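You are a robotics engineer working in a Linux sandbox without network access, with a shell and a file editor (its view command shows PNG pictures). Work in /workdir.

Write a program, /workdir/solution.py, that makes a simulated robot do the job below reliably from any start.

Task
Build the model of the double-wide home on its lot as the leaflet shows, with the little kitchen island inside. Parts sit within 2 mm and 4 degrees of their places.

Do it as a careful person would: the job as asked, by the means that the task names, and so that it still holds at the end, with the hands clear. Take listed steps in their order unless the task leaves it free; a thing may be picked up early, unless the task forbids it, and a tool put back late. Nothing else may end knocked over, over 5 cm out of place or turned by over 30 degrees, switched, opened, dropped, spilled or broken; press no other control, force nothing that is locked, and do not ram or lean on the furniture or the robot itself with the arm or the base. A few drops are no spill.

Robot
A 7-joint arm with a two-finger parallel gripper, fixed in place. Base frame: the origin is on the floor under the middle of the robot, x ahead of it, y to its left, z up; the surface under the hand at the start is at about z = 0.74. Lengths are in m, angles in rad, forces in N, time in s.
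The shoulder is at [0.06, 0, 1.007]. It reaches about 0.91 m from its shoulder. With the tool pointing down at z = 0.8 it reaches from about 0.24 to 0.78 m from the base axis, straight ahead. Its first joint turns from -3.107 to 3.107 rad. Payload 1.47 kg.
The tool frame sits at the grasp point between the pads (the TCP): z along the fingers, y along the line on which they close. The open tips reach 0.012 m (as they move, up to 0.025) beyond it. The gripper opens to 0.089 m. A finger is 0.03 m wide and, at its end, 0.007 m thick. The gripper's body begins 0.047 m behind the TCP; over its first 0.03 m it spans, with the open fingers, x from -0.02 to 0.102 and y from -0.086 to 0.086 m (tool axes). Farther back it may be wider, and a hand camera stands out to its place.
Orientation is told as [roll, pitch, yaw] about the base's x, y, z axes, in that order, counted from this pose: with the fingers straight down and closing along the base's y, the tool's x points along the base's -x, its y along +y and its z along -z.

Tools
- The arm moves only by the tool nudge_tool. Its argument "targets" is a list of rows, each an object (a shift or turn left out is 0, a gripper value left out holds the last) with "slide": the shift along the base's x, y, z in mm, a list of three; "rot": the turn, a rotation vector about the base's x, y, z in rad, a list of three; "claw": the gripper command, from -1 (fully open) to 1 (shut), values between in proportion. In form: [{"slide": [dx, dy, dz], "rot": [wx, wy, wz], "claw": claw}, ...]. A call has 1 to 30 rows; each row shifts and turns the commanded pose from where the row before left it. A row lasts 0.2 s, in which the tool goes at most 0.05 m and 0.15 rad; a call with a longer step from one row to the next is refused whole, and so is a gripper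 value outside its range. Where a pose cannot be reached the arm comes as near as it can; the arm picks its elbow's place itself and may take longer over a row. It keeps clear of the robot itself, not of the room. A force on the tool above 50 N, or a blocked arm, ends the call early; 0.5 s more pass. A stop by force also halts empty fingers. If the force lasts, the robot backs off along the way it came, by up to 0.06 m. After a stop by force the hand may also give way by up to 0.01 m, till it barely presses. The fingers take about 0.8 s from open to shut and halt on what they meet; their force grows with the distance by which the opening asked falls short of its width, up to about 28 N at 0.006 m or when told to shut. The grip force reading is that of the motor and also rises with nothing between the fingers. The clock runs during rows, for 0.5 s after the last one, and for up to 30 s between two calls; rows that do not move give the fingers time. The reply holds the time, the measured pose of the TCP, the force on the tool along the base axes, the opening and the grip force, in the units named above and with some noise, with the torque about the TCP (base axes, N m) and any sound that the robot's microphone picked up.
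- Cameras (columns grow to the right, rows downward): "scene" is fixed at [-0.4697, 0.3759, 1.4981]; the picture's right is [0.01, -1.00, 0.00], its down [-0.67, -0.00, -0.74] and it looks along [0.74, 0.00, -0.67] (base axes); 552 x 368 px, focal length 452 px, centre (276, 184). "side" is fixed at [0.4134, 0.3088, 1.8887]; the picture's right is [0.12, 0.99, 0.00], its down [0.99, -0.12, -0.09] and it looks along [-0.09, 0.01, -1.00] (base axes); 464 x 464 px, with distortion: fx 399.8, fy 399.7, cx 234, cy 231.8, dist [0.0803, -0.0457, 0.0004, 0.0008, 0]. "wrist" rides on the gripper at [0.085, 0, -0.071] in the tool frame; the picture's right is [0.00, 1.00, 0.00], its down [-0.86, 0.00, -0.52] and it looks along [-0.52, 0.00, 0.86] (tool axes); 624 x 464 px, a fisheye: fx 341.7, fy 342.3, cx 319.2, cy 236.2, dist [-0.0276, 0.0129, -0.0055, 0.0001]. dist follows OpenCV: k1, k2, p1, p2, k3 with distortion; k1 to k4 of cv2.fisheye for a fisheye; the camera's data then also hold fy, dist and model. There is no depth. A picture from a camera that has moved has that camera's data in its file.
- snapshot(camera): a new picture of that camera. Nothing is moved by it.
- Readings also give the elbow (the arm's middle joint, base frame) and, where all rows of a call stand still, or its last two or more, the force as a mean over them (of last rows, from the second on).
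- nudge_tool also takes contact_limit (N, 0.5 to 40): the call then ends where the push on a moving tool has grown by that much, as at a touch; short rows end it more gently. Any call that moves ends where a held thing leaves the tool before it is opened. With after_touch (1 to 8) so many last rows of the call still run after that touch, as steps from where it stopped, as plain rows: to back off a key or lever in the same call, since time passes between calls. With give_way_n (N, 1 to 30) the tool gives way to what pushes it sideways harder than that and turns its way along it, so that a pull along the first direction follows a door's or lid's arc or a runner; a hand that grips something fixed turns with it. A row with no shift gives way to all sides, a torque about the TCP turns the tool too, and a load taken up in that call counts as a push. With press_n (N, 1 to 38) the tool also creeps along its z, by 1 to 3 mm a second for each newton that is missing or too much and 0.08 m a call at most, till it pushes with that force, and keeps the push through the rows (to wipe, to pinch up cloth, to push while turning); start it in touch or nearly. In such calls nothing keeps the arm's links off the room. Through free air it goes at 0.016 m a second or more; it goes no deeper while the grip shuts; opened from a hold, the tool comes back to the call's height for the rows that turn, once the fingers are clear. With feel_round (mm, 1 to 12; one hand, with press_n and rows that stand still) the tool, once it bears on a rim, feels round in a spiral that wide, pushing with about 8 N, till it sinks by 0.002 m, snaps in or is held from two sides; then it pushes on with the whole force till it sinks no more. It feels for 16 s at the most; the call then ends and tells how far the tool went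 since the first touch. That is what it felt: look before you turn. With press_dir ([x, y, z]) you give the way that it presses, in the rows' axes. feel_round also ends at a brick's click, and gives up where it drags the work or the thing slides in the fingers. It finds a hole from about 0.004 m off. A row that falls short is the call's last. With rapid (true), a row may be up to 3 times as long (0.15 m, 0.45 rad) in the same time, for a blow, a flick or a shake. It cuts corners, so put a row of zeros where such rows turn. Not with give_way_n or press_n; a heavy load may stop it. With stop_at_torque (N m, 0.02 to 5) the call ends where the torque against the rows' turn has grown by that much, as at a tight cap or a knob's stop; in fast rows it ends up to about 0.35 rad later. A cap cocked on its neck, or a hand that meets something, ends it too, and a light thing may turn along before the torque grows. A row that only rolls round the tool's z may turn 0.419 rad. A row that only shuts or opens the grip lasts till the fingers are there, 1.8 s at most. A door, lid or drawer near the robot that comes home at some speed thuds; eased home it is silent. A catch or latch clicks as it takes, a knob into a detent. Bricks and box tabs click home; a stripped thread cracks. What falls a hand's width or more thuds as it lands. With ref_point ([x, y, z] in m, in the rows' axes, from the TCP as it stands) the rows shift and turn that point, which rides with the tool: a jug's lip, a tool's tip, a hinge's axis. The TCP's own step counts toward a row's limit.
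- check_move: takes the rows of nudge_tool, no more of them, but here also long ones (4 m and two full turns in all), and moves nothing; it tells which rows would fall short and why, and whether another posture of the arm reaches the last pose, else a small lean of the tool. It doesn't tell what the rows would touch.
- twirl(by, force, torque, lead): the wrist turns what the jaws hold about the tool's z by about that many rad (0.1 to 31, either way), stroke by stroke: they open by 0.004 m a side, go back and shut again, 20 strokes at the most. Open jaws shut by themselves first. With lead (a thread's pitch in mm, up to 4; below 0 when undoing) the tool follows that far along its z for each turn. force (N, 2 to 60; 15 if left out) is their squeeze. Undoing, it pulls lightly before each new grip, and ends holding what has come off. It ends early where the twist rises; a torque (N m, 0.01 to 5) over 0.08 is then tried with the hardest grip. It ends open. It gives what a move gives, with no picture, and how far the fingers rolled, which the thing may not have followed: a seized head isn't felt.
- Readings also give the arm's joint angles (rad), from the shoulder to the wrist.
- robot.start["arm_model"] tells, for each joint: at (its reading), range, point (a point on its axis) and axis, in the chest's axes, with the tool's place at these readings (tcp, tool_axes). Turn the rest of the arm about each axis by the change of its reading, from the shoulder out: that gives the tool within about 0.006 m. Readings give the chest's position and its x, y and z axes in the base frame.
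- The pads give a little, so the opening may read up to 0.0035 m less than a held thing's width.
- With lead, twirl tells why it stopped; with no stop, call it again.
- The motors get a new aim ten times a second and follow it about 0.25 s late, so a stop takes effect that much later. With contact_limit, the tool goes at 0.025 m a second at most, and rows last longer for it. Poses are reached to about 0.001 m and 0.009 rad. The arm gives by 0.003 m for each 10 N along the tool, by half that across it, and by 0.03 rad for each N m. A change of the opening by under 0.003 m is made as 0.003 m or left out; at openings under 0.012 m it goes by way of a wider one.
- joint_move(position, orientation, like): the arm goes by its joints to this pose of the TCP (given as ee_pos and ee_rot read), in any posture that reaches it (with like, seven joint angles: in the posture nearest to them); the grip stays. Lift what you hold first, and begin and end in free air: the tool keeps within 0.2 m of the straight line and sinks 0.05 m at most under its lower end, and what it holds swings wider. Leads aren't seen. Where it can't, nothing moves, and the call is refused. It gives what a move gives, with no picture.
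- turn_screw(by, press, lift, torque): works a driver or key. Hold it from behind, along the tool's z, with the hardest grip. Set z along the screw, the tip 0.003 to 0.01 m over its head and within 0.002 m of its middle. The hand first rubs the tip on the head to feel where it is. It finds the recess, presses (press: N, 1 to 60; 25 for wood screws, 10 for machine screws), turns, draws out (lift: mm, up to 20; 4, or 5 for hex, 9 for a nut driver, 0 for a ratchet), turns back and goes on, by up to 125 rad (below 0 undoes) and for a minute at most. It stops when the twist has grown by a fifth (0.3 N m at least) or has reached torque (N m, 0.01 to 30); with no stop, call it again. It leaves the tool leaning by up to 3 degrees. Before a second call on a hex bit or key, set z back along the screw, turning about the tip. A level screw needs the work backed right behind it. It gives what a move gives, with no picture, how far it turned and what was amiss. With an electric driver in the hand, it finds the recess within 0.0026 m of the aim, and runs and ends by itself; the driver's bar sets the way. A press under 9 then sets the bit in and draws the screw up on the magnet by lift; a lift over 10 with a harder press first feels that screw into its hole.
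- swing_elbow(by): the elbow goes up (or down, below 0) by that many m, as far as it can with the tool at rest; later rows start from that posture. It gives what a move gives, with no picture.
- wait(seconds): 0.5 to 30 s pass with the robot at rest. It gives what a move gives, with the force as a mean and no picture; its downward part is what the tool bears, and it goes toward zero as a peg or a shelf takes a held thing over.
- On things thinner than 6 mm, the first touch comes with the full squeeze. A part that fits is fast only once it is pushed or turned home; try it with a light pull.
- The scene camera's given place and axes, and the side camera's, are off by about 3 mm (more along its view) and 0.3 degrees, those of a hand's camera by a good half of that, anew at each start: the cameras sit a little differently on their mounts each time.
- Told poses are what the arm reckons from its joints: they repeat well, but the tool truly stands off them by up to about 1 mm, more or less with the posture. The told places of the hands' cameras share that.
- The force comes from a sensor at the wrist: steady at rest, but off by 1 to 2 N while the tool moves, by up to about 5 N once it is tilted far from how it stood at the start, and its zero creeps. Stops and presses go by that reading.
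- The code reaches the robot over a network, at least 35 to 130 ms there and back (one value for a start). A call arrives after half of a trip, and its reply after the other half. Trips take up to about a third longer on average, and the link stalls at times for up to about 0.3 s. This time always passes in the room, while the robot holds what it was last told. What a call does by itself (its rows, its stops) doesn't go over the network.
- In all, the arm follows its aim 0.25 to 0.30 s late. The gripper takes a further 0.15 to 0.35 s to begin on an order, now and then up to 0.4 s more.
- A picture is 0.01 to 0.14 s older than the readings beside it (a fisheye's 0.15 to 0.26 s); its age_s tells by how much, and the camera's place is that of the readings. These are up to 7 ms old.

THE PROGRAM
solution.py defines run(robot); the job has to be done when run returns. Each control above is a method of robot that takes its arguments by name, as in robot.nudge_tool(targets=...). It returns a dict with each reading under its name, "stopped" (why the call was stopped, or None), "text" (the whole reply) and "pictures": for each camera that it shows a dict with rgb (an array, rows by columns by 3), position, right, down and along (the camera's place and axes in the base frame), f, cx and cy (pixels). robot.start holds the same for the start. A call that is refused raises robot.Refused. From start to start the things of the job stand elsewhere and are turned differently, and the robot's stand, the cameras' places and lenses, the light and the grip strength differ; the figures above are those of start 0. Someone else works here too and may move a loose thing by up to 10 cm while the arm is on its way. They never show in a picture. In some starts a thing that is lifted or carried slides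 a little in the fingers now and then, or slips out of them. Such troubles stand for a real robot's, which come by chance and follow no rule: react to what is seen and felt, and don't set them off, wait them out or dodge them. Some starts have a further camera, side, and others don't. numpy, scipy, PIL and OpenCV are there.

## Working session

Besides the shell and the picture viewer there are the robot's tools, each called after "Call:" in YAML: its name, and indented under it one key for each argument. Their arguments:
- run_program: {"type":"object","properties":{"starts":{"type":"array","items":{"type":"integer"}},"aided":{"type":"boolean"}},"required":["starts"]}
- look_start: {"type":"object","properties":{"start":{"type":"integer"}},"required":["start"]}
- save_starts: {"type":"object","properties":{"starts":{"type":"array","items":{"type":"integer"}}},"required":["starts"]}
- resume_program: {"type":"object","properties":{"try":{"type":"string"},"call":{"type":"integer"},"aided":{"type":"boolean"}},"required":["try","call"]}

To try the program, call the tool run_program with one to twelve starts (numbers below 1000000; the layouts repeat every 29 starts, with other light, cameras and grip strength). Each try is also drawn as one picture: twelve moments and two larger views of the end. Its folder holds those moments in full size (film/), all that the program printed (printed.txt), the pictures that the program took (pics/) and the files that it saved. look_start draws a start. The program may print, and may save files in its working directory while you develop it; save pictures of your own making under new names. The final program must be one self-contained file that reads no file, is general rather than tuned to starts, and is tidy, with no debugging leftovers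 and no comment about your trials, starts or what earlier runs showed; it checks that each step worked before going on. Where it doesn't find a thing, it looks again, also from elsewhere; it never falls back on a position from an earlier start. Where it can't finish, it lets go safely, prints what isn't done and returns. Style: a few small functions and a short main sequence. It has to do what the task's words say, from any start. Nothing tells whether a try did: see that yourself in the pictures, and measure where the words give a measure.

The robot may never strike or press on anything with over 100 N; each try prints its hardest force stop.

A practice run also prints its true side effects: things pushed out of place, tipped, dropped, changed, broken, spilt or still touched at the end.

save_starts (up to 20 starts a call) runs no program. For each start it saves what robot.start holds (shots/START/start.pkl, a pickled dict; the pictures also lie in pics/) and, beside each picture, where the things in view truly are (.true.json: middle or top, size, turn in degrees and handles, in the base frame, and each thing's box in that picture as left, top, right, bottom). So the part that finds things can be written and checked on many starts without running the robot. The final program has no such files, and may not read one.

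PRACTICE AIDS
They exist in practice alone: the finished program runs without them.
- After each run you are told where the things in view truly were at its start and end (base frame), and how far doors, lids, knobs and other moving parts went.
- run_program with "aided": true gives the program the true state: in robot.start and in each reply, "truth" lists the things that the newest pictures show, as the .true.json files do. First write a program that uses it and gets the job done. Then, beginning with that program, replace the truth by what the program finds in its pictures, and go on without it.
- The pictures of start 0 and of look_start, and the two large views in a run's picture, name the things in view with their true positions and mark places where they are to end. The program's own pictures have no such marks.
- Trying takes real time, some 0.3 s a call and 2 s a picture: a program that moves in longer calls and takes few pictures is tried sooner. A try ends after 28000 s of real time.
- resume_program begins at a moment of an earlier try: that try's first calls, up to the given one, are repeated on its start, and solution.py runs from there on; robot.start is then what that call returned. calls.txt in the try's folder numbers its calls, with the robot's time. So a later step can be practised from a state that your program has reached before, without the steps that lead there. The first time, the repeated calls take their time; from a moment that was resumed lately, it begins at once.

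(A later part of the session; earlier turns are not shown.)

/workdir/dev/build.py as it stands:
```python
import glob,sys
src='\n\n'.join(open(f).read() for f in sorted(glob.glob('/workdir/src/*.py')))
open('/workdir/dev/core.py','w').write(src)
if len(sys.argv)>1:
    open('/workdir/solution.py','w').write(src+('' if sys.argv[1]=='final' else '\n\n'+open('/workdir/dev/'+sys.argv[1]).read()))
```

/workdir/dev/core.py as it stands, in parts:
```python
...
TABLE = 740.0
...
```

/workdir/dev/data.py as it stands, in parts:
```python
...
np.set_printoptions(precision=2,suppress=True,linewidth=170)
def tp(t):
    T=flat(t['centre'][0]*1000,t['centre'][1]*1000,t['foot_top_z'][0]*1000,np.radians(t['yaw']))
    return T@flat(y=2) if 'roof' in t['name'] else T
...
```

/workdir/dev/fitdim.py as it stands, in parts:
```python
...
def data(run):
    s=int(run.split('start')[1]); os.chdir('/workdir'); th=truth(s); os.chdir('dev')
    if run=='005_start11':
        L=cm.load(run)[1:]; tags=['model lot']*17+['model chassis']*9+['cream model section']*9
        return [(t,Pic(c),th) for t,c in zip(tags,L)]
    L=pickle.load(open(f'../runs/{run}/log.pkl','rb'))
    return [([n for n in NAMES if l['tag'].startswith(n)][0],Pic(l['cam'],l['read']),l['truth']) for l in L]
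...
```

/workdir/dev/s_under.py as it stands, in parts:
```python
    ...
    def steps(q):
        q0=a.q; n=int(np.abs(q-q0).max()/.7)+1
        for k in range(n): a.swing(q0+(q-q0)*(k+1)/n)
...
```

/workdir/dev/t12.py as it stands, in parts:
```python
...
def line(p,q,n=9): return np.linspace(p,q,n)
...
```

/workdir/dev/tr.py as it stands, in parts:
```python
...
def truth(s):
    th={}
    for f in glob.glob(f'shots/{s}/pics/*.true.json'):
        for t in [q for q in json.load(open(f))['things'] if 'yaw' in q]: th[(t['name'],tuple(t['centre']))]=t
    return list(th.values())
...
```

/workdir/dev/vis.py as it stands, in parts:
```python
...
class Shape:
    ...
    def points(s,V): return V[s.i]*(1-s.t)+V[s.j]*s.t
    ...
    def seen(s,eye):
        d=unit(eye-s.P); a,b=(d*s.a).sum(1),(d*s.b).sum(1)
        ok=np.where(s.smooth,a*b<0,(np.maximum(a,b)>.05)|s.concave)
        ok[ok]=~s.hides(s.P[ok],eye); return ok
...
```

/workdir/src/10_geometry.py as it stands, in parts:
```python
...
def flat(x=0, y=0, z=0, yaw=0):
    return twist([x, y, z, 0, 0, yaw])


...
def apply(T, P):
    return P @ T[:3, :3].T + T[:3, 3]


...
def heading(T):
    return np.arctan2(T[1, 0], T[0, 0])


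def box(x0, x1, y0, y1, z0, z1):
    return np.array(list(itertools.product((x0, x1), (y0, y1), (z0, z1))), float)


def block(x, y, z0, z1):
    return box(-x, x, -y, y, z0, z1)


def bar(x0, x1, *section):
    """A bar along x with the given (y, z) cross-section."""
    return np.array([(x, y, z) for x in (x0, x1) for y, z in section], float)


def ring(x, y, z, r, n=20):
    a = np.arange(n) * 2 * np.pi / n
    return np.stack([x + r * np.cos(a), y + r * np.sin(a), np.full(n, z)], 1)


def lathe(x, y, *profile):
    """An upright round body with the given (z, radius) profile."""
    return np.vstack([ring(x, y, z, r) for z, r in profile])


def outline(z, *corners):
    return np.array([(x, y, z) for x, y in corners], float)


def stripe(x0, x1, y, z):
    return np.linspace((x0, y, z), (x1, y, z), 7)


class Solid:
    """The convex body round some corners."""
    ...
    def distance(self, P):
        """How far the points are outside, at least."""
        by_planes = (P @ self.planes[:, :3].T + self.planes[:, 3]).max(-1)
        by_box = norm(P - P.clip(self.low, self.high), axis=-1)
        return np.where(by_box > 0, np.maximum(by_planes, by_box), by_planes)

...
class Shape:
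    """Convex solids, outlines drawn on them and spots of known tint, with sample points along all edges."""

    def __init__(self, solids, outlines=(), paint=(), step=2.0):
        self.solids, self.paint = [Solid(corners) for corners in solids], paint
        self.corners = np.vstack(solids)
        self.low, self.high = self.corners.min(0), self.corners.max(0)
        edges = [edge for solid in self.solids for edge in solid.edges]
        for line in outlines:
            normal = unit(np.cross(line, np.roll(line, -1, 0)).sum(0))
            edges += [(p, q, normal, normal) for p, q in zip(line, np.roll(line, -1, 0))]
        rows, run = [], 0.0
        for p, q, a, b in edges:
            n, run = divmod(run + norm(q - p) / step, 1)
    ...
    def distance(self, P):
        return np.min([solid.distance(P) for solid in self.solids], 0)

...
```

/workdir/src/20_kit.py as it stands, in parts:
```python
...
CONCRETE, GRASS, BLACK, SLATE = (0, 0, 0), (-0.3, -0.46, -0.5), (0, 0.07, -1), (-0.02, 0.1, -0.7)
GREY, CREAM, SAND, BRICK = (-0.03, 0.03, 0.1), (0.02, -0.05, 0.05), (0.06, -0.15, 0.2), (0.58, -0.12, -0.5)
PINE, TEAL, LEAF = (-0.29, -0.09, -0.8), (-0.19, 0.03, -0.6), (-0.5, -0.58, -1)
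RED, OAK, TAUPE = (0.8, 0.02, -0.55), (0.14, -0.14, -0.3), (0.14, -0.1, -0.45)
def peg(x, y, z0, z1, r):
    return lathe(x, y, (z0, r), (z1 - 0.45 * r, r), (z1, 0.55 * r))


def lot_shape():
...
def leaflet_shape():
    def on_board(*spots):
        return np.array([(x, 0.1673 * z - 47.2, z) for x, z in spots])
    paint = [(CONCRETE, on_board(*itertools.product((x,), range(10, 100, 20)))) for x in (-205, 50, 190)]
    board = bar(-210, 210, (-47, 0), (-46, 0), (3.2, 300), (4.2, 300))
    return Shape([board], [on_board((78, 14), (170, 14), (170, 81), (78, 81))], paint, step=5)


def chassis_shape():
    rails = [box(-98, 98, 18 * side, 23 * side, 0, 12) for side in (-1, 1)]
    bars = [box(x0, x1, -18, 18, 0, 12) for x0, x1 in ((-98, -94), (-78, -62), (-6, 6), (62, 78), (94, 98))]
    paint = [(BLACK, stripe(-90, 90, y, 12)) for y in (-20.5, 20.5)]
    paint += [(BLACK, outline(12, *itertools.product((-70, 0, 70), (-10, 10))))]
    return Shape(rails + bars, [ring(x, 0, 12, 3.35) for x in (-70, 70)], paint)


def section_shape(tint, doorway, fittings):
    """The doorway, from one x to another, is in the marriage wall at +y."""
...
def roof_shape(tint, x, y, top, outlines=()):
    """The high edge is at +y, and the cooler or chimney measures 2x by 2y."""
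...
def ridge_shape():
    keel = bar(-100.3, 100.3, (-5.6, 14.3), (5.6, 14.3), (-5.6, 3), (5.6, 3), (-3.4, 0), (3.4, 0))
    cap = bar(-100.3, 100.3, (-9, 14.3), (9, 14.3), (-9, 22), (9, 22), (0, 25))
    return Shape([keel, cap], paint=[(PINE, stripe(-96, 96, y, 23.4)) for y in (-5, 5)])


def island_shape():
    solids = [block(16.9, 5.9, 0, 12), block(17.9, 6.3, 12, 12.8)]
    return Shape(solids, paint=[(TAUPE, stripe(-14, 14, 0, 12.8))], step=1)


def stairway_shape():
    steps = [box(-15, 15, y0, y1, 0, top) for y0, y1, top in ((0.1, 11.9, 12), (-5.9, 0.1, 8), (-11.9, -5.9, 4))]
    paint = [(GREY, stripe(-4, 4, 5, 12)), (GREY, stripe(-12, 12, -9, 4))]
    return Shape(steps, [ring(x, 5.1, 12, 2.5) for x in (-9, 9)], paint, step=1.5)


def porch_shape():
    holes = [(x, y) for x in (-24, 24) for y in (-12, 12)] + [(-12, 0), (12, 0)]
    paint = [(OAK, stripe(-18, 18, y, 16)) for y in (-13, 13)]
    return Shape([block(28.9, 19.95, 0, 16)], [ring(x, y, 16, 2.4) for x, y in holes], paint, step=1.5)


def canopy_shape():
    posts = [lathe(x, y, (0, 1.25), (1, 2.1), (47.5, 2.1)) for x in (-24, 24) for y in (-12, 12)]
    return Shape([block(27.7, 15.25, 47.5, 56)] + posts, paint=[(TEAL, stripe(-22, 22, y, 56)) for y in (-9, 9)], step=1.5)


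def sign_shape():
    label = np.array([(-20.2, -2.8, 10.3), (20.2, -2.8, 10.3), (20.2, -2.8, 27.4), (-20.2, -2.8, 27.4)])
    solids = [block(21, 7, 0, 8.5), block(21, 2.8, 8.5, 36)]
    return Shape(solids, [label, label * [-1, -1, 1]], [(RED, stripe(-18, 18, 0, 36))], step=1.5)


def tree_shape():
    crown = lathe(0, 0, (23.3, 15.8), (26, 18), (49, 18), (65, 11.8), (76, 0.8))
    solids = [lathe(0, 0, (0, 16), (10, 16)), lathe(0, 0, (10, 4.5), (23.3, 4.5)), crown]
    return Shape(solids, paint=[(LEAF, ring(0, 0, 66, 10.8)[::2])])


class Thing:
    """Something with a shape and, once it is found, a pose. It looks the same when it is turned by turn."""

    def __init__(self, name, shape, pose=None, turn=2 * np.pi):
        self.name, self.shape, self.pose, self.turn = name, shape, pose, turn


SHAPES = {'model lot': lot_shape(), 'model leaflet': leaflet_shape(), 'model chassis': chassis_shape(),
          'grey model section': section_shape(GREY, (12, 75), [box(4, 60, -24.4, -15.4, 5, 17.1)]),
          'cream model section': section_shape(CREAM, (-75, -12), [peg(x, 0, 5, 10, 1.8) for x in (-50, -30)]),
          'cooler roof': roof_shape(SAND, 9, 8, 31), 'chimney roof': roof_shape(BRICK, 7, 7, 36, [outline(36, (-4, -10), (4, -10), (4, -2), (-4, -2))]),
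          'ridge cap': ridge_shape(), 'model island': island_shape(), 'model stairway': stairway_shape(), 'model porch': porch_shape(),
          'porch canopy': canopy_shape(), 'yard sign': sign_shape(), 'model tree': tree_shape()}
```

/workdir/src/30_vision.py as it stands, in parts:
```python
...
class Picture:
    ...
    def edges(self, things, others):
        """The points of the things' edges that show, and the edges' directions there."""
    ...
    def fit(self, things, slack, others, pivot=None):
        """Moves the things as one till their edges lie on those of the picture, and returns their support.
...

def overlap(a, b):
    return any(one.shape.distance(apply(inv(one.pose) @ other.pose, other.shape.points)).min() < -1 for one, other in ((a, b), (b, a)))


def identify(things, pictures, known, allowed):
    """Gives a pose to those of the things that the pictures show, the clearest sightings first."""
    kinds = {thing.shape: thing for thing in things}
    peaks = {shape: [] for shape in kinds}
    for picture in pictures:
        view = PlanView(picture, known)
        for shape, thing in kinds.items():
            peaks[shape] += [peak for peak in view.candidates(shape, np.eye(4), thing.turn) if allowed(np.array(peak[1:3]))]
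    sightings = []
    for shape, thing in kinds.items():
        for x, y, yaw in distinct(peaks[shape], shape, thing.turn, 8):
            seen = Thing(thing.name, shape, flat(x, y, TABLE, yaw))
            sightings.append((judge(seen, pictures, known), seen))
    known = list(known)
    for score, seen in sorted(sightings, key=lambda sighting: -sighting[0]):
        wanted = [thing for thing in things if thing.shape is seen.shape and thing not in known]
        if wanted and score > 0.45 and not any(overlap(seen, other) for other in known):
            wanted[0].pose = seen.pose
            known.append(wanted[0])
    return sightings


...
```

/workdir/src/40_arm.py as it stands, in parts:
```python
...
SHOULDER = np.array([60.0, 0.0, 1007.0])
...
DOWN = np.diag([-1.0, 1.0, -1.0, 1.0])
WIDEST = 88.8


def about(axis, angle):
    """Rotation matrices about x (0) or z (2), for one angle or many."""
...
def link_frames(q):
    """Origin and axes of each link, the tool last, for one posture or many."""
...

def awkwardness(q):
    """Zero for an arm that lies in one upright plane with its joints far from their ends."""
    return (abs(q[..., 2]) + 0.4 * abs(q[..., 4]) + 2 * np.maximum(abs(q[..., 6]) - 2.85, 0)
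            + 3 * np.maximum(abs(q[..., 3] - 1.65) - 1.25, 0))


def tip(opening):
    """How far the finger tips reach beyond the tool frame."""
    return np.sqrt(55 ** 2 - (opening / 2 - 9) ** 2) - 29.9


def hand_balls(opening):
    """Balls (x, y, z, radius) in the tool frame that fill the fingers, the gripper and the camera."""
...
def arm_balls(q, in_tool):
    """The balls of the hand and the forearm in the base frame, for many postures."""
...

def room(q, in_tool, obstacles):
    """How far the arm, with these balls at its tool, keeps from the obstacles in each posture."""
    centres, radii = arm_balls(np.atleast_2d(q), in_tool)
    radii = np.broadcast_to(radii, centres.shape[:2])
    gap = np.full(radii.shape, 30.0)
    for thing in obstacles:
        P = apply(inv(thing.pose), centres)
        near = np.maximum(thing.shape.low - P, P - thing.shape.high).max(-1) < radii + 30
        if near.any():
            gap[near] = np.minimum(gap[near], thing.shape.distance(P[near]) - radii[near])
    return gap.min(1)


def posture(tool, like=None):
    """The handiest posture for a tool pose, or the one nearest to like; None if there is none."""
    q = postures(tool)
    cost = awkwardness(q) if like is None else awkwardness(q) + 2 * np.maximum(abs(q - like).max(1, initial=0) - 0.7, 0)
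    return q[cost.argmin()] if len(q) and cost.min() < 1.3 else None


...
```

View /workdir/view/a.png

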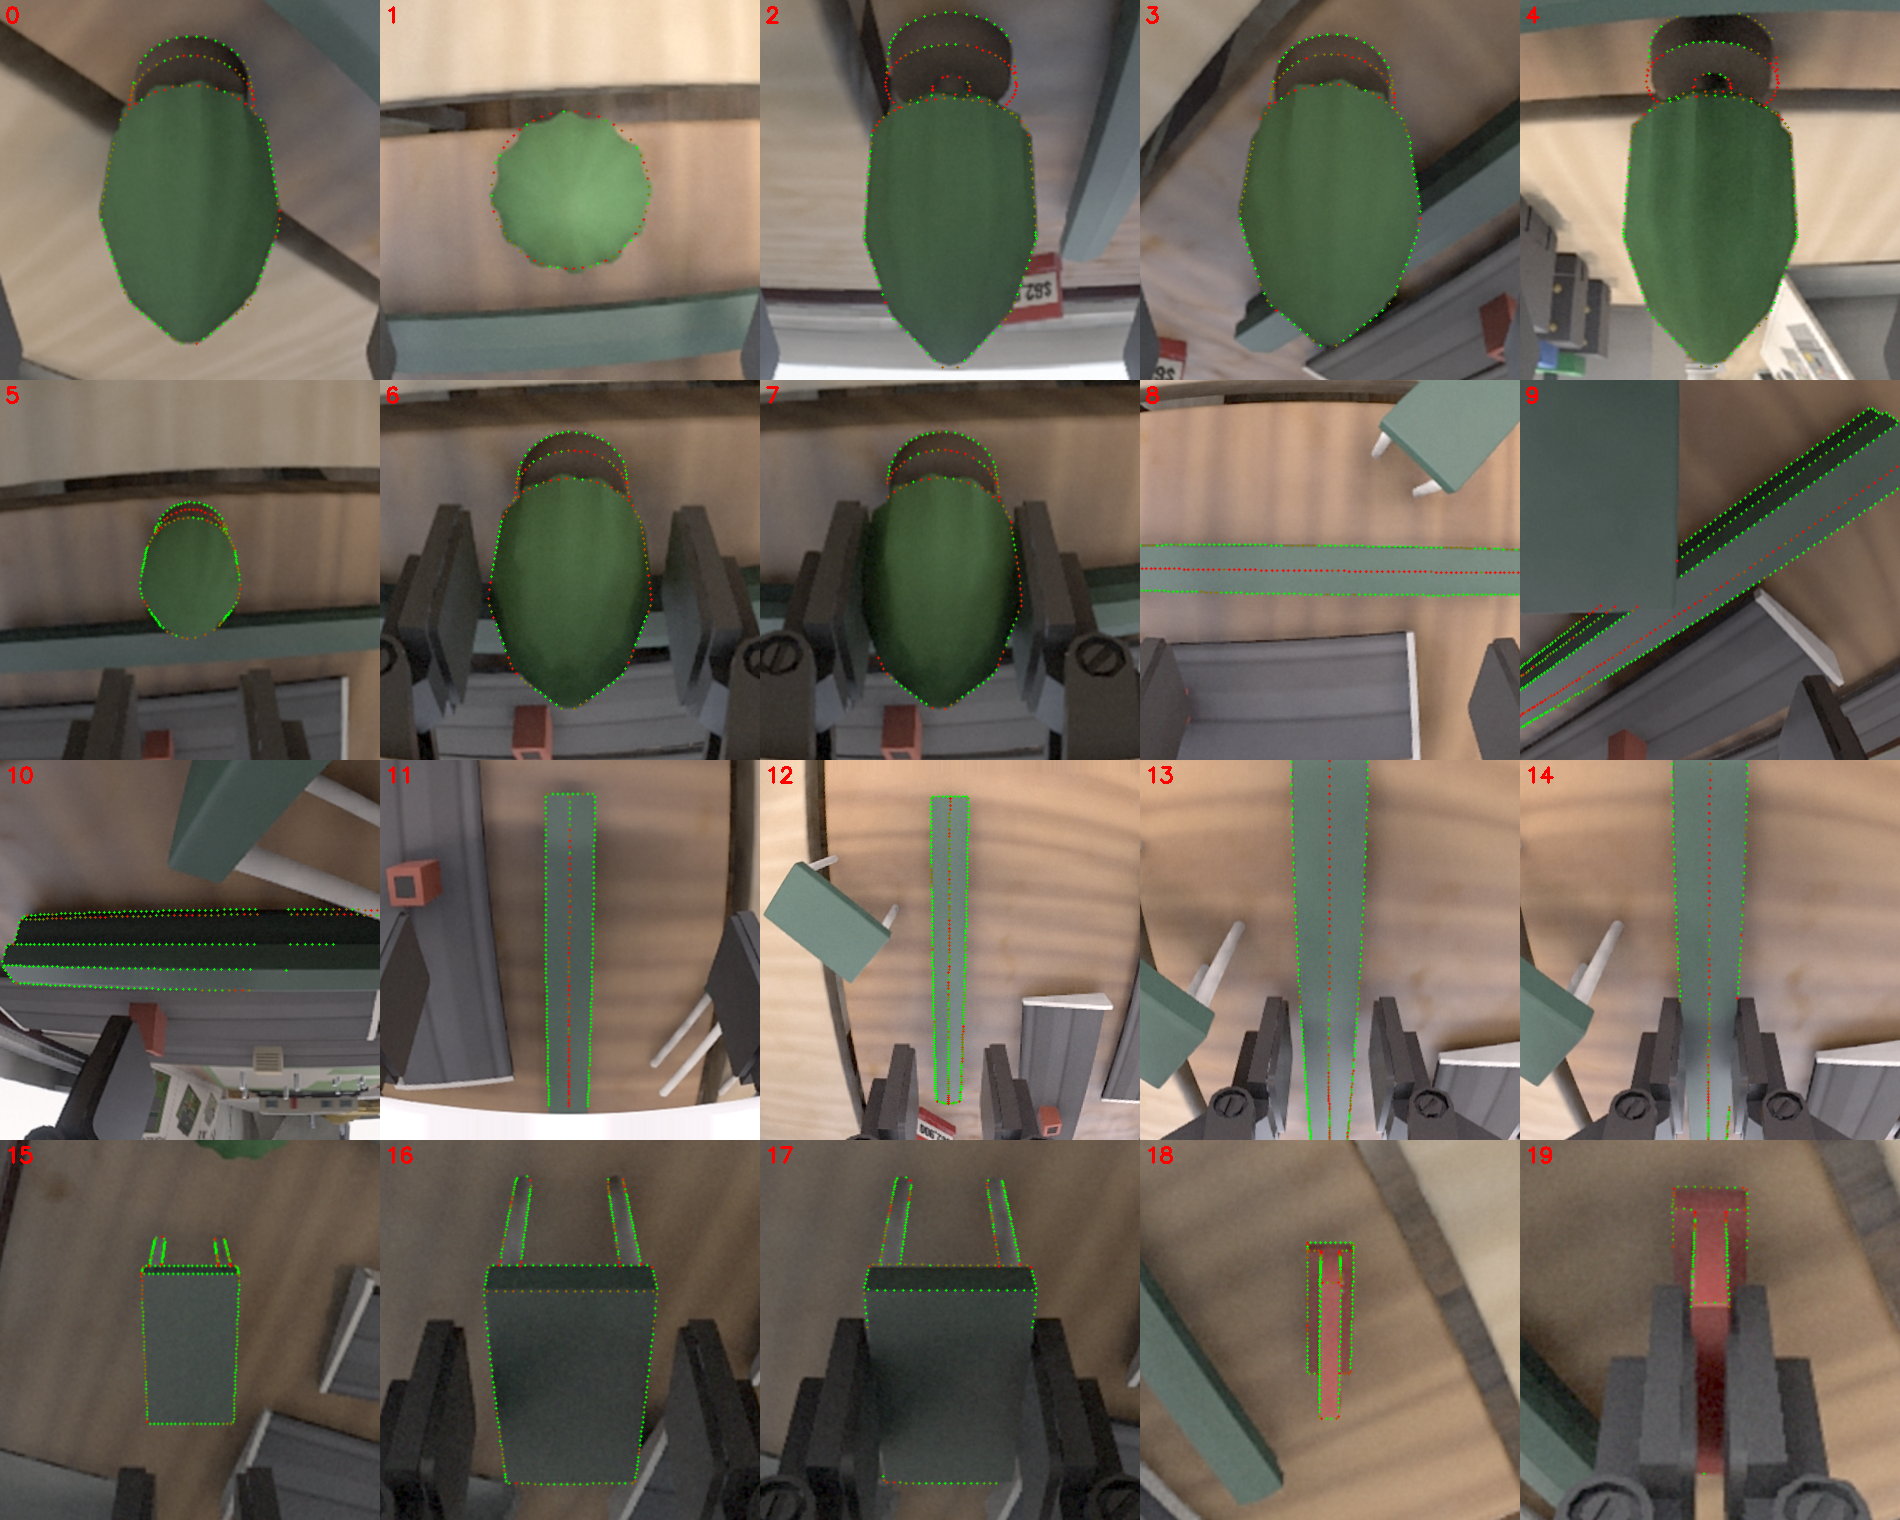

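```bash
cd /workdir; python3 - <<'E'
p='/workdir/src/10_geometry.py'; s=open(p).read()
s=s.replace('''    """Convex solids, outlines drawn on them and spots of known tint, with sample points along all edges."""

    def __init__(self, solids, outlines=(), paint=(), step=2.0):
        self.solids, self.paint = [Solid(corners) for corners in solids], paint
''','''    """Convex solids, outlines drawn on them and stripes of known tint, with sample points along all edges.

    A sighting of it counts from the score sure on.
    """

    def __init__(self, solids, outlines=(), paint=(), step=2.0, sure=0.48):
        self.solids, self.paint, self.sure = [Solid(corners) for corners in solids], paint, sure
''')
s+='''

class Thing:
    """Something with a shape and, once it is found, a pose. It looks the same when it is turned by turn."""

    def __init__(self, name, shape, pose=None, turn=2 * np.pi):
        self.name, self.shape, self.pose, self.turn = name, shape, pose, turn


def obstacle(pose, *solids):
    return Thing('obstacle', Shape(solids, step=500), pose)


def clearance(centres, radii, things):
    """How far each set of balls keeps from the things, up to 30."""
    radii = np.broadcast_to(radii, centres.shape[:-1])
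    gap = np.full(radii.shape, 30.0)
    for thing in things:
        P = apply(inv(thing.pose), centres)
        near = np.maximum(thing.shape.low - P, P - thing.shape.high).max(-1) < radii + gap
        if near.any():
            gap[near] = np.minimum(gap[near], thing.shape.distance(P[near]) - radii[near])
    return gap.min(-1)


def overlap(a, b):
    return min(clearance(apply(one.pose, one.shape.points), 0, [other]) for one, other in ((a, b), (b, a))) < -1
'''
open(p,'w').write(s)

p='/workdir/src/30_vision.py'; s=open(p).read()
a=s.index('def overlap'); b=s.index('def identify'); s=s[:a]+s[b:]
s=s.replace("score > 0.45 and","score > seen.shape.sure and").replace("thing.turn, 8):","thing.turn, 8 + 24 // len(kinds)):")
open(p,'w').write(s)

p='/workdir/src/20_kit.py'; s=open(p).read()
s=s.replace('''    cap = bar(-100.3, 100.3, (-9, 14.3), (9, 14.3), (-9, 22), (9, 22), (0, 25))
    return Shape([keel, cap], paint=[(PINE, stripe(-96, 96, y, 23.4)) for y in (-5, 5)])''','''    cap = bar(-100.3, 100.3, (-9, 14.3), (9, 14.3), (-9, 22), (9, 22), (-3, 24.4), (3, 24.4))
    paint = [(PINE, stripe(x0, x1, 0, 24.5)) for x0, x1 in ((-97, -85), (-70, 70), (85, 97))]
    return Shape([keel, cap], paint=paint)''')
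s=s.replace("lathe(0, 0, (0, 16), (10, 16))","lathe(0, 0, (0, 16), (10, 14.7))").replace("(26, 18), (49, 18)","(26, 17.8), (49, 17.8)").replace("ring(0, 0, 66, 10.8)[::2])])","ring(0, 0, 66, 10.9, 10))], sure=0.35)")
s=s.replace('''    paint = [(BLACK, stripe(-90, 90, y, 12)) for y in (-20.5, 20.5)]
    paint += [(BLACK, outline(12, *itertools.product((-70, 0, 70), (-10, 10))))]
    return Shape(rails + bars, [ring(x, 0, 12, 3.35) for x in (-70, 70)], paint)''','''    paint = [(BLACK, stripe(-90, 90, y, 12)) for y in (-20.5, 20.5)]
    paint += [(BLACK, outline(12, *itertools.product((-70, 0, 70), (-10, 10))))]
    return Shape(rails + bars, [ring(x, 0, 12, 3.35) for x in (-70, 70)], paint, sure=0.44)''')
s=s.replace("paint=[(TAUPE, stripe(-14, 14, 0, 12.8))], step=1)","paint=[(TAUPE, stripe(-14, 14, 0, 12.8))], step=1, sure=0.54)")
s=s.replace('''    return Shape([block(27.7, 15.25, 47.5, 56)] + posts, paint=[(TEAL, stripe(-22, 22, y, 56)) for y in (-9, 9)], step=1.5)''','''    paint = [(TEAL, stripe(-22, 22, y, 56)) for y in (-9, 9)]
    return Shape([block(27.7, 15.25, 47.5, 56)] + posts, paint=paint, step=1.5, sure=0.42)''')
a=s.index('class Thing')
s=s[:a]+'''class Part(Thing):
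    """A part of the kit, which has its seat (x, y, z, yaw) on its holder.

    Each hold is a place (x, y, z) between the pads, the heading of the line on which they close and the width there.
    The part is aimed at its seat from the height hover, after it has come down aside of it in the lot's y.
    """

    def __init__(self, name, shape, holder, seat, holds, hover, aside=0.0, turn=2 * np.pi):
        super().__init__(name, shape, None, turn)
        self.holder, self.seat, self.holds, self.hover, self.aside = holder, flat(*seat), holds, hover, aside

    def seats(self):
        return [self.holder.pose @ self.seat @ flat(yaw=yaw) for yaw in np.arange(0, 6.28, self.turn)]


def kit(lot):
    """The parts in the order of the leaflet's steps."""
    half, chassis = np.pi, chassis_shape()
    crossbar, partition = [((0, 0, 8), 0, 12)], [((0, 0, 27), 0, 4)]
    grey = Part('grey section', section_shape(GREY, (12, 75), [box(4, 60, -24.4, -15.4, 5, 17.1)]),
                lot, (0, 67.5, 24, half), partition, 11)
    cream = Part('cream section', section_shape(CREAM, (-75, -12), [peg(x, 0, 5, 10, 1.8) for x in (-50, -30)]),
                 lot, (0, 12.25, 24), partition, 11, -4)
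    flue = outline(36, (-4, -10), (4, -10), (4, -2), (-4, -2))
    porch = Part('porch', porch_shape(), lot, (30, -36.6, 12), [((0, 0, 9), 0, 57.8), ((0, 0, 9), half / 2, 40)], 12, -6, half)
    return [
        Part('back chassis', chassis, lot, (0, 67.5, 12), crossbar, 23, turn=half),
        Part('front chassis', chassis, lot, (0, 12.25, 12), crossbar, 23, turn=half),
        grey,
        cream,
        Part('island', island_shape(), cream, (-40, 0, 5), [((0, 0, 8), 0, 35.5), ((0, 0, 8), half / 2, 12.4)], 39, turn=half),
        Part('chimney roof', roof_shape(BRICK, 7, 7, 36, [flue]), grey, (0, 0, 34), [((0, -6, 29), 0, 14)], 11),
        Part('cooler roof', roof_shape(SAND, 9, 8, 31), cream, (0, 0, 34), [((0, -6, 27), 0, 18)], 11, -4),
        Part('ridge cap', ridge_shape(), lot, (0, 39.9, 66.3), [((x, 0, 20), half / 2, 18) for x in (-22, 22)], 21, turn=half),
        porch,
        Part('stairway', stairway_shape(), lot, (30, -69.2, 12), [((0, 2, 7), 0, 30)], 12, -4),
        Part('canopy', canopy_shape(), porch, (0, 0, 10), [((0, 0, 52), 0, 55.4), ((0, 0, 52), half / 2, 30.6)], 11, -4, half),
        Part('sign', sign_shape(), lot, (-45.3, -85.75, 12), [((0, 0, 24), 0, 42), ((0, 0, 28), half / 2, 5.6)], 12, turn=half),
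        Part('tree', tree_shape(), lot, (-106, -65.6, 12), [((0, 0, 38), k * half / 6, 35.6) for k in range(6)], 13, turn=half / 6),
    ]
'''
open(p,'w').write(s)

p='/workdir/src/40_arm.py'; s=open(p).read()
a=s.index('def awkwardness'); b=s.index('def tip(')
s=s[:a]+'''def awkwardness(q):
    """Zero for an arm that lies in one upright plane, with its joints far from their ends and its elbow off the mast."""
    from_mast = norm(link_frames(q)[3][0][..., :2] - MAST, axis=-1)
    return (abs(q[..., 2]) + 0.4 * abs(q[..., 4]) + 2 * np.maximum(abs(q[..., [4, 6]]) - [1.4, 2.85], 0).sum(-1)
            + 3 * np.maximum(abs(q[..., 3] - 1.65) - 1.25, 0) + 0.03 * np.maximum(175 - from_mast, 0))


'''+s[b:]
a=s.index('def room'); b=s.index('def posture(')
s=s[:a]+'''def room(q, in_tool, obstacles):
    """How far the arm, with these balls at its tool, keeps from the obstacles and the robot's stand in each posture."""
    return clearance(*arm_balls(np.atleast_2d(q), in_tool), [STAND, *obstacles])


'''+s[b:]
s=s.replace("WIDEST = 88.8\n","WIDEST = 88.8\nMAST = np.array([-100.0, 170.0])\nSTAND = obstacle(np.eye(4), lathe(*MAST, (TABLE, 62), (1700, 62)), lathe(*SHOULDER[:2], (TABLE, 75), (1060, 75)))\n")
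open(p,'w').write(s)
E
cat > src/50_plan.py <<'E'
# ---------------------------------------------------------------- choosing a grip

SPARE = 10.0
CRUISE = 100.0
GROUND = obstacle(flat(z=TABLE), block(2000, 2000, -100, 0))


def hand_round(width):
    """The balls of the hand from open round something of this width till nearly shut on it."""
    return np.vstack([hand_balls(width + SPARE), hand_balls(width + 5)[:54 * 2:2], hand_balls(width + 5)[1:54 * 2:2]])


def placed(tools, balls):
    """The centres of the tool's balls for many poses of it."""
    return tools[:, None, :3, 3] + balls[:, :3] @ np.swapaxes(tools[:, :3, :3], 1, 2)


def aloft(tool, balls):
    """The tool raised till all its balls are at cruising height."""
    return flat(z=TABLE + CRUISE - (apply(tool, balls[:, :3])[:, 2] - balls[:, 3]).min()) @ tool


def load_balls(part, grip):
    """Balls on a part's edges, in the frame of the tool that holds it."""
    P = apply(inv(grip), part.shape.points[::len(part.shape.points) // 80])
    return np.c_[P, np.full(len(P), 2.0)]


def grips(part):
    """The ways to hold a part where it lies: tool poses in its frame, widths and costs."""
    found = []
    for centre, yaw, width in part.holds:
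        ways = itertools.product((0, np.pi), np.arange(-18, 18) * np.pi / 18, (0, -4, 4, -9, 9), range(-2, 11, 2))
        flip, pitch, shift, depth = np.array(list(ways)).T
        tools = np.tile(DOWN, (len(flip), 1, 1))
        tools[:, :3, :3] = Rotation.from_euler('yz', np.c_[pitch, flip + yaw + np.pi / 2]).as_matrix() @ DOWN[:3, :3]
        tools[:, :3, 3] = centre + tools[:, :3, 0] * shift[:, None] + tools[:, :3, 2] * (depth - tip(width))[:, None]
        keep = (part.pose @ tools)[:, 2, 2] < -0.6
        tools, shift, balls = tools[keep], shift[keep], hand_round(width)
        pad = np.array(list(itertools.product(range(-12, 13, 3), (width / 2 - 1.2, 1.2 - width / 2), tip(width) - np.arange(1, 28, 2))))
        area = 3 * (part.shape.distance(placed(tools, pad)) < 0).sum(1)
        gap = clearance(placed(tools, balls), balls[:, 3], [Thing(part.name, part.shape, np.eye(4))])
        keep = (area > 25) & (gap > 1.2)
        cost = abs(shift) / 12 - np.log(area.clip(25, 250) / 250) / 2 + (2.2 - gap).clip(0) + (width < 6) / 2
        found.append((tools[keep], np.full(keep.sum(), width), cost[keep]))
    return [np.concatenate(column) for column in zip(*found)]


def difficulty(tools, widths, things):
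    """The cost of bringing the hand down to each of these poses among the things; infinite where it does not fit."""
    cost = 2.5 * np.arccos(np.clip(-tools[:, 2, 2], -1, 1))
    cost[cost > 2.4] = np.inf
    for width in set(widths):
        balls, gap = hand_round(width), np.full(len(tools), 30.0)
        for height in (0, 12, 30, 60, 100):
            todo = (widths == width) & (gap > 1.5) & np.isfinite(cost)
            centres = placed(tools[todo], balls) + [0, 0, height]
            gap[todo] = np.minimum(gap[todo], clearance(centres, balls[:, 3] * 1.15, things))
        cost += np.where(gap > 1.5, 1.2 / gap.clip(1.5), np.inf)
    return cost


def strain(tool, balls, things):
    """How awkward the arm is at this pose and above it; infinite if it does not get there."""
    low = posture(tool)
    high = None if low is None else posture(aloft(tool, balls), low)
    if high is None or room([low, high], balls[-1:], things).min() < 5:
        return np.inf
    return max(awkwardness(low), awkwardness(high))


def plan(part, goals, things, shunned=()):
    """The best grip, as (cost, tool pose in the part's frame, width, goal), to take the part to one of the goals."""
    tools, widths, costs = grips(part)
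    things = [GROUND] + [thing for thing in things if thing is not part]
    costs = costs + difficulty(part.pose @ tools, widths, things)
    for tool in shunned:
        costs += 1.5 * (norm(tools[:, :3, :3] - tool[:3, :3], axis=(1, 2)) < 0.3)
    keep = np.isfinite(costs)
    tools, widths, costs = tools[keep], widths[keep], costs[keep]
    totals = np.array([costs + difficulty(goal @ tools, widths, things) for goal in goals])
    best, strains = (np.inf, None, None, None), {}
    for g, k in zip(*np.unravel_index(np.argsort(totals, axis=None), totals.shape)):
        if totals[g, k] >= best[0]:
            break
        cost, balls = totals[g, k], np.vstack([load_balls(part, tools[k]), hand_balls(widths[k])])
        for place, pose in ((-1, part.pose), (g, goals[g])):
            key = place, tools[k, :3, :3].round(2).tobytes()
            if key not in strains and cost < best[0]:
                strains[key] = strain(pose @ tools[k], balls, things)
            cost += strains.get(key, np.inf)
        if cost < best[0]:
            best = cost, tools[k], widths[k], goals[g]
    return best
E
python3 dev/build.py
python3 - <<'E'
p='/workdir/dev/data.py'; s=open(p).read()
s=s.replace("def tp(t):","""NAME={'back chassis':'model chassis','front chassis':'model chassis','grey section':'grey model section','cream section':'cream model section','island':'model island','porch':'model porch','stairway':'model stairway','canopy':'porch canopy','sign':'yard sign','tree':'model tree','lot':'model lot','leaflet':'model leaflet'}
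SHAPES={'model lot':lot_shape(),'model leaflet':leaflet_shape(),**{NAME.get(p.name,p.name):p.shape for p in kit(None)}}
def tp(t):""",1)
open(p,'w').write(s)
E
cat > dev/t16.py <<'E'
from data import *
from tr import truth
for s in map(int,sys.argv[1:]):
    T=[t for t in truth(s) if t['name'] in SHAPES]; by=lambda n:[tp(t) for t in T if t['name']==n]
    lot=Thing('lot',SHAPES['model lot'],by('model lot')[0]); L=by('model leaflet')[0]
    fixed=[obstacle(L,bar(-210,210,(-47,0),(47,0),(3,300),(8,300)),box(-2000,2000,95,500,0,1000))]
    parts=kit(lot); line=[]; t0=time.time()
    for p in parts:
        c=by(NAME.get(p.name,p.name)); p.pose=c[-1 if p.name=='front chassis' else 0] if c else None
    for p in parts:
        if p.pose is None: p.pose=p.seats()[0]; line.append('?'); continue
        c,g,w,goal=plan(p,p.seats(),[lot]+fixed+[u for u in parts if u.pose is not None])
        r=norm(p.pose[:2,3]-SHOULDER[:2])
        if g is None: line.append(f'{p.name[:6]}:NONE(r{r:.0f})'); goal=p.seats()[0]
        else:
            W=inv(lot.pose)@goal@g; line.append(f'{p.name[:6]}:{c:.1f}'+'RBLF'[int(round(heading(W)/np.pi*2))%4]+(f'{np.degrees(np.arcsin(W[2,0])):+.0f}' if abs(W[2,0])>.01 else ''))
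        p.pose=goal
    print(s,f'{time.time()-t0:.0f}s',*line,flush=True)
E
python3 dev/t16.py 0 1 2 3
```

```text
Traceback (most recent call last):
  File "/workdir/dev/t16.py", line 5, in <module>
    lot=Thing('lot',SHAPES['model lot'],by('model lot')[0]); L=by('model leaflet')[0]
                                                               ~~~~~~~~~~~~~~~~~~~^^^
IndexError: list index out of range
```

```bash
cd /workdir && ls -la . src dev runs | head -100 && wc -l src/*.py
```

```text
.:
total 60
drwxr-xr-x  9 agent agent  4096 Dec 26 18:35 .
drwxr-xr-x 22 root  root   4096 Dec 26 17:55 ..
drwxr-xr-x  3 agent agent  4096 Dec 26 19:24 dev
drwxr-xr-x  2 agent agent  4096 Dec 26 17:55 pics
drwxr-xr-x 21 agent agent  4096 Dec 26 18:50 runs
drwxr-xr-x 42 agent agent  4096 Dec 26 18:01 shots
-rw-r--r--  1 agent agent 20746 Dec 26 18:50 solution.py
drwxr-xr-x  2 agent agent  4096 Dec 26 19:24 src
drwxr-xr-x  3 agent agent  4096 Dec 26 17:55 start0
drwxr-xr-x  2 agent agent  4096 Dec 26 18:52 view

dev:
total 352
drwxr-xr-x 3 agent agent   4096 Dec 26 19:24 .
drwxr-xr-x 9 agent agent   4096 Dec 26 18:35 ..
-rw-r--r-- 1 agent agent 107476 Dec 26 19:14 R.pkl
-rw-r--r-- 1 agent agent    278 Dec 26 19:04 X29.pkl
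-rw-r--r-- 1 agent agent    278 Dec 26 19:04 X30.pkl
-rw-r--r-- 1 agent agent    278 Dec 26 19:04 X36.pkl
-rw-r--r-- 1 agent agent    278 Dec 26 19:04 X41.pkl
-rw-r--r-- 1 agent agent    278 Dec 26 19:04 X43.pkl
-rw-r--r-- 1 agent agent    278 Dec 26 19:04 X50.pkl
-rw-r--r-- 1 agent agent    278 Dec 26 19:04 X55.pkl
drwxr-xr-x 2 agent agent   4096 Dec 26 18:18 __pycache__
-rw-r--r-- 1 agent agent   2082 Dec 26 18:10 arm.py
-rw-r--r-- 1 agent agent   3357 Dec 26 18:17 arm2.py
-rw-r--r-- 1 agent agent    290 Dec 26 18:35 build.py
-rw-r--r-- 1 agent agent   1718 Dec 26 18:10 cam.py
-rw-r--r-- 1 agent agent  43832 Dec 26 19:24 core.py
-rw-r--r-- 1 agent agent   3370 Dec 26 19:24 data.py
-rw-r--r-- 1 agent agent    955 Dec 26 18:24 f1.py
-rw-r--r-- 1 agent agent    581 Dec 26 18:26 f2.py
-rw-r--r-- 1 agent agent    924 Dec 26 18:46 f3.py
-rw-r--r-- 1 agent agent   3290 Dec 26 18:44 fit2.py
-rw-r--r-- 1 agent agent   3795 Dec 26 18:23 fitdim.py
-rw-r--r-- 1 agent agent    176 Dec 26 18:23 he11.npy
-rw-r--r-- 1 agent agent   2504 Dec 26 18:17 kin.py
-rw-r--r-- 1 agent agent    501 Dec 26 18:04 leaf.py
-rw-r--r-- 1 agent agent   4335 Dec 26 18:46 models.py
-rw-r--r-- 1 agent agent    955 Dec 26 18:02 ov.py
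-rw-r--r-- 1 agent agent    610 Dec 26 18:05 q.py
-rw-r--r-- 1 agent agent    963 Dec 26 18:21 rect.py
-rw-r--r-- 1 agent agent   2025 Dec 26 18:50 s_survey.py
-rw-r--r-- 1 agent agent   3093 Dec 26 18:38 s_under.py
-rw-r--r-- 1 agent agent   1109 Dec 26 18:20 show.py
-rw-r--r-- 1 agent agent    840 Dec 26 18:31 t1.py
-rw-r--r-- 1 agent agent   3069 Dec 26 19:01 t10.py
-rw-r--r-- 1 agent agent   2072 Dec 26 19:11 t11.py
-rw-r--r-- 1 agent agent   2233 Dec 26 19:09 t12.py
-rw-r--r-- 1 agent agent   1022 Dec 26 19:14 t13.py
-rw-r--r-- 1 agent agent   1046 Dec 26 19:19 t14.py
-rw-r--r-- 1 agent agent    540 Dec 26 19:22 t15.py
-rw-r--r-- 1 agent agent   1105 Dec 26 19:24 t16.py
-rw-r--r-- 1 agent agent   1942 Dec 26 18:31 t2.py
-rw-r--r-- 1 agent agent   1180 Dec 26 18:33 t3.py
-rw-r--r-- 1 agent agent   1673 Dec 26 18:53 t4.py
-rw-r--r-- 1 agent agent    682 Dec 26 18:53 t5.py
-rw-r--r-- 1 agent agent   1245 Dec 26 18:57 t6.py
-rw-r--r-- 1 agent agent    572 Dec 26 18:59 t7.py
-rw-r--r-- 1 agent agent    632 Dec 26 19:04 t8.py
-rw-r--r-- 1 agent agent    737 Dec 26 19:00 t9.py
-rw-r--r-- 1 agent agent   1137 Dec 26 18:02 tr.py
-rw-r--r-- 1 agent agent   5385 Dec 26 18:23 vis.py

runs:
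total 84
drwxr-xr-x 21 agent agent 4096 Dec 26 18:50 .
drwxr-xr-x  9 agent agent 4096 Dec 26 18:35 ..
drwxr-xr-x  4 agent agent 4096 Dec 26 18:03 003_start9
drwxr-xr-x  4 agent agent 4096 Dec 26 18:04 004_start9
drwxr-xr-x  4 agent agent 4096 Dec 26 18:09 005_start11
drwxr-xr-x  4 agent agent 4096 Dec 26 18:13 006_start11
drwxr-xr-x  4 agent agent 4096 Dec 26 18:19 007_start14
drwxr-xr-x  4 agent agent 4096 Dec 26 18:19 007_start21
drwxr-xr-x  4 agent agent 4096 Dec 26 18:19 007_start24
drwxr-xr-x  4 agent agent 4096 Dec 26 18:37 008_start14
drwxr-xr-x  4 agent agent 4096 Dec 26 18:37 008_start21
drwxr-xr-x  4 agent agent 4096 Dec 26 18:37 008_start24
drwxr-xr-x  4 agent agent 4096 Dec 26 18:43 009_start14
drwxr-xr-x  4 agent agent 4096 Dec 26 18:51 010_start29
drwxr-xr-x  4 agent agent 4096 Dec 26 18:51 010_start30
drwxr-xr-x  4 agent agent 4096 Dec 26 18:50 010_start33
drwxr-xr-x  4 agent agent 4096 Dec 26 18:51 010_start36
drwxr-xr-x  4 agent agent 4096 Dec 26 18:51 010_start41
drwxr-xr-x  4 agent agent 4096 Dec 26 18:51 010_start43
drwxr-xr-x  4 agent agent 4096 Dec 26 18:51 010_start50
drwxr-xr-x  4 agent agent 4096 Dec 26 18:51 010_start55

src:
total 68
drwxr-xr-x 2 agent agent  4096 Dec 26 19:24 .
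drwxr-xr-x 9 agent agent  4096 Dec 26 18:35 ..
-rw-r--r-- 1 agent agent   577 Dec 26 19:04 00_head.py
-rw-r--r-- 1 agent agent  6124 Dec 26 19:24 10_geometry.py
-rw-r--r-- 1 agent agent  8213 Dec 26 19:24 20_kit.py
-rw-r--r-- 1 agent agent 15478 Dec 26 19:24 30_vision.py
-rw-r--r-- 1 agent agent  8688 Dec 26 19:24 40_arm.py
-rw-r--r-- 1 agent agent  4742 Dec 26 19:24 50_plan.py
   20 src/00_head.py
  163 src/10_geometry.py
  142 src/20_kit.py
  270 src/30_vision.py
  181 src/40_arm.py
   94 src/50_plan.py
  870 total
```

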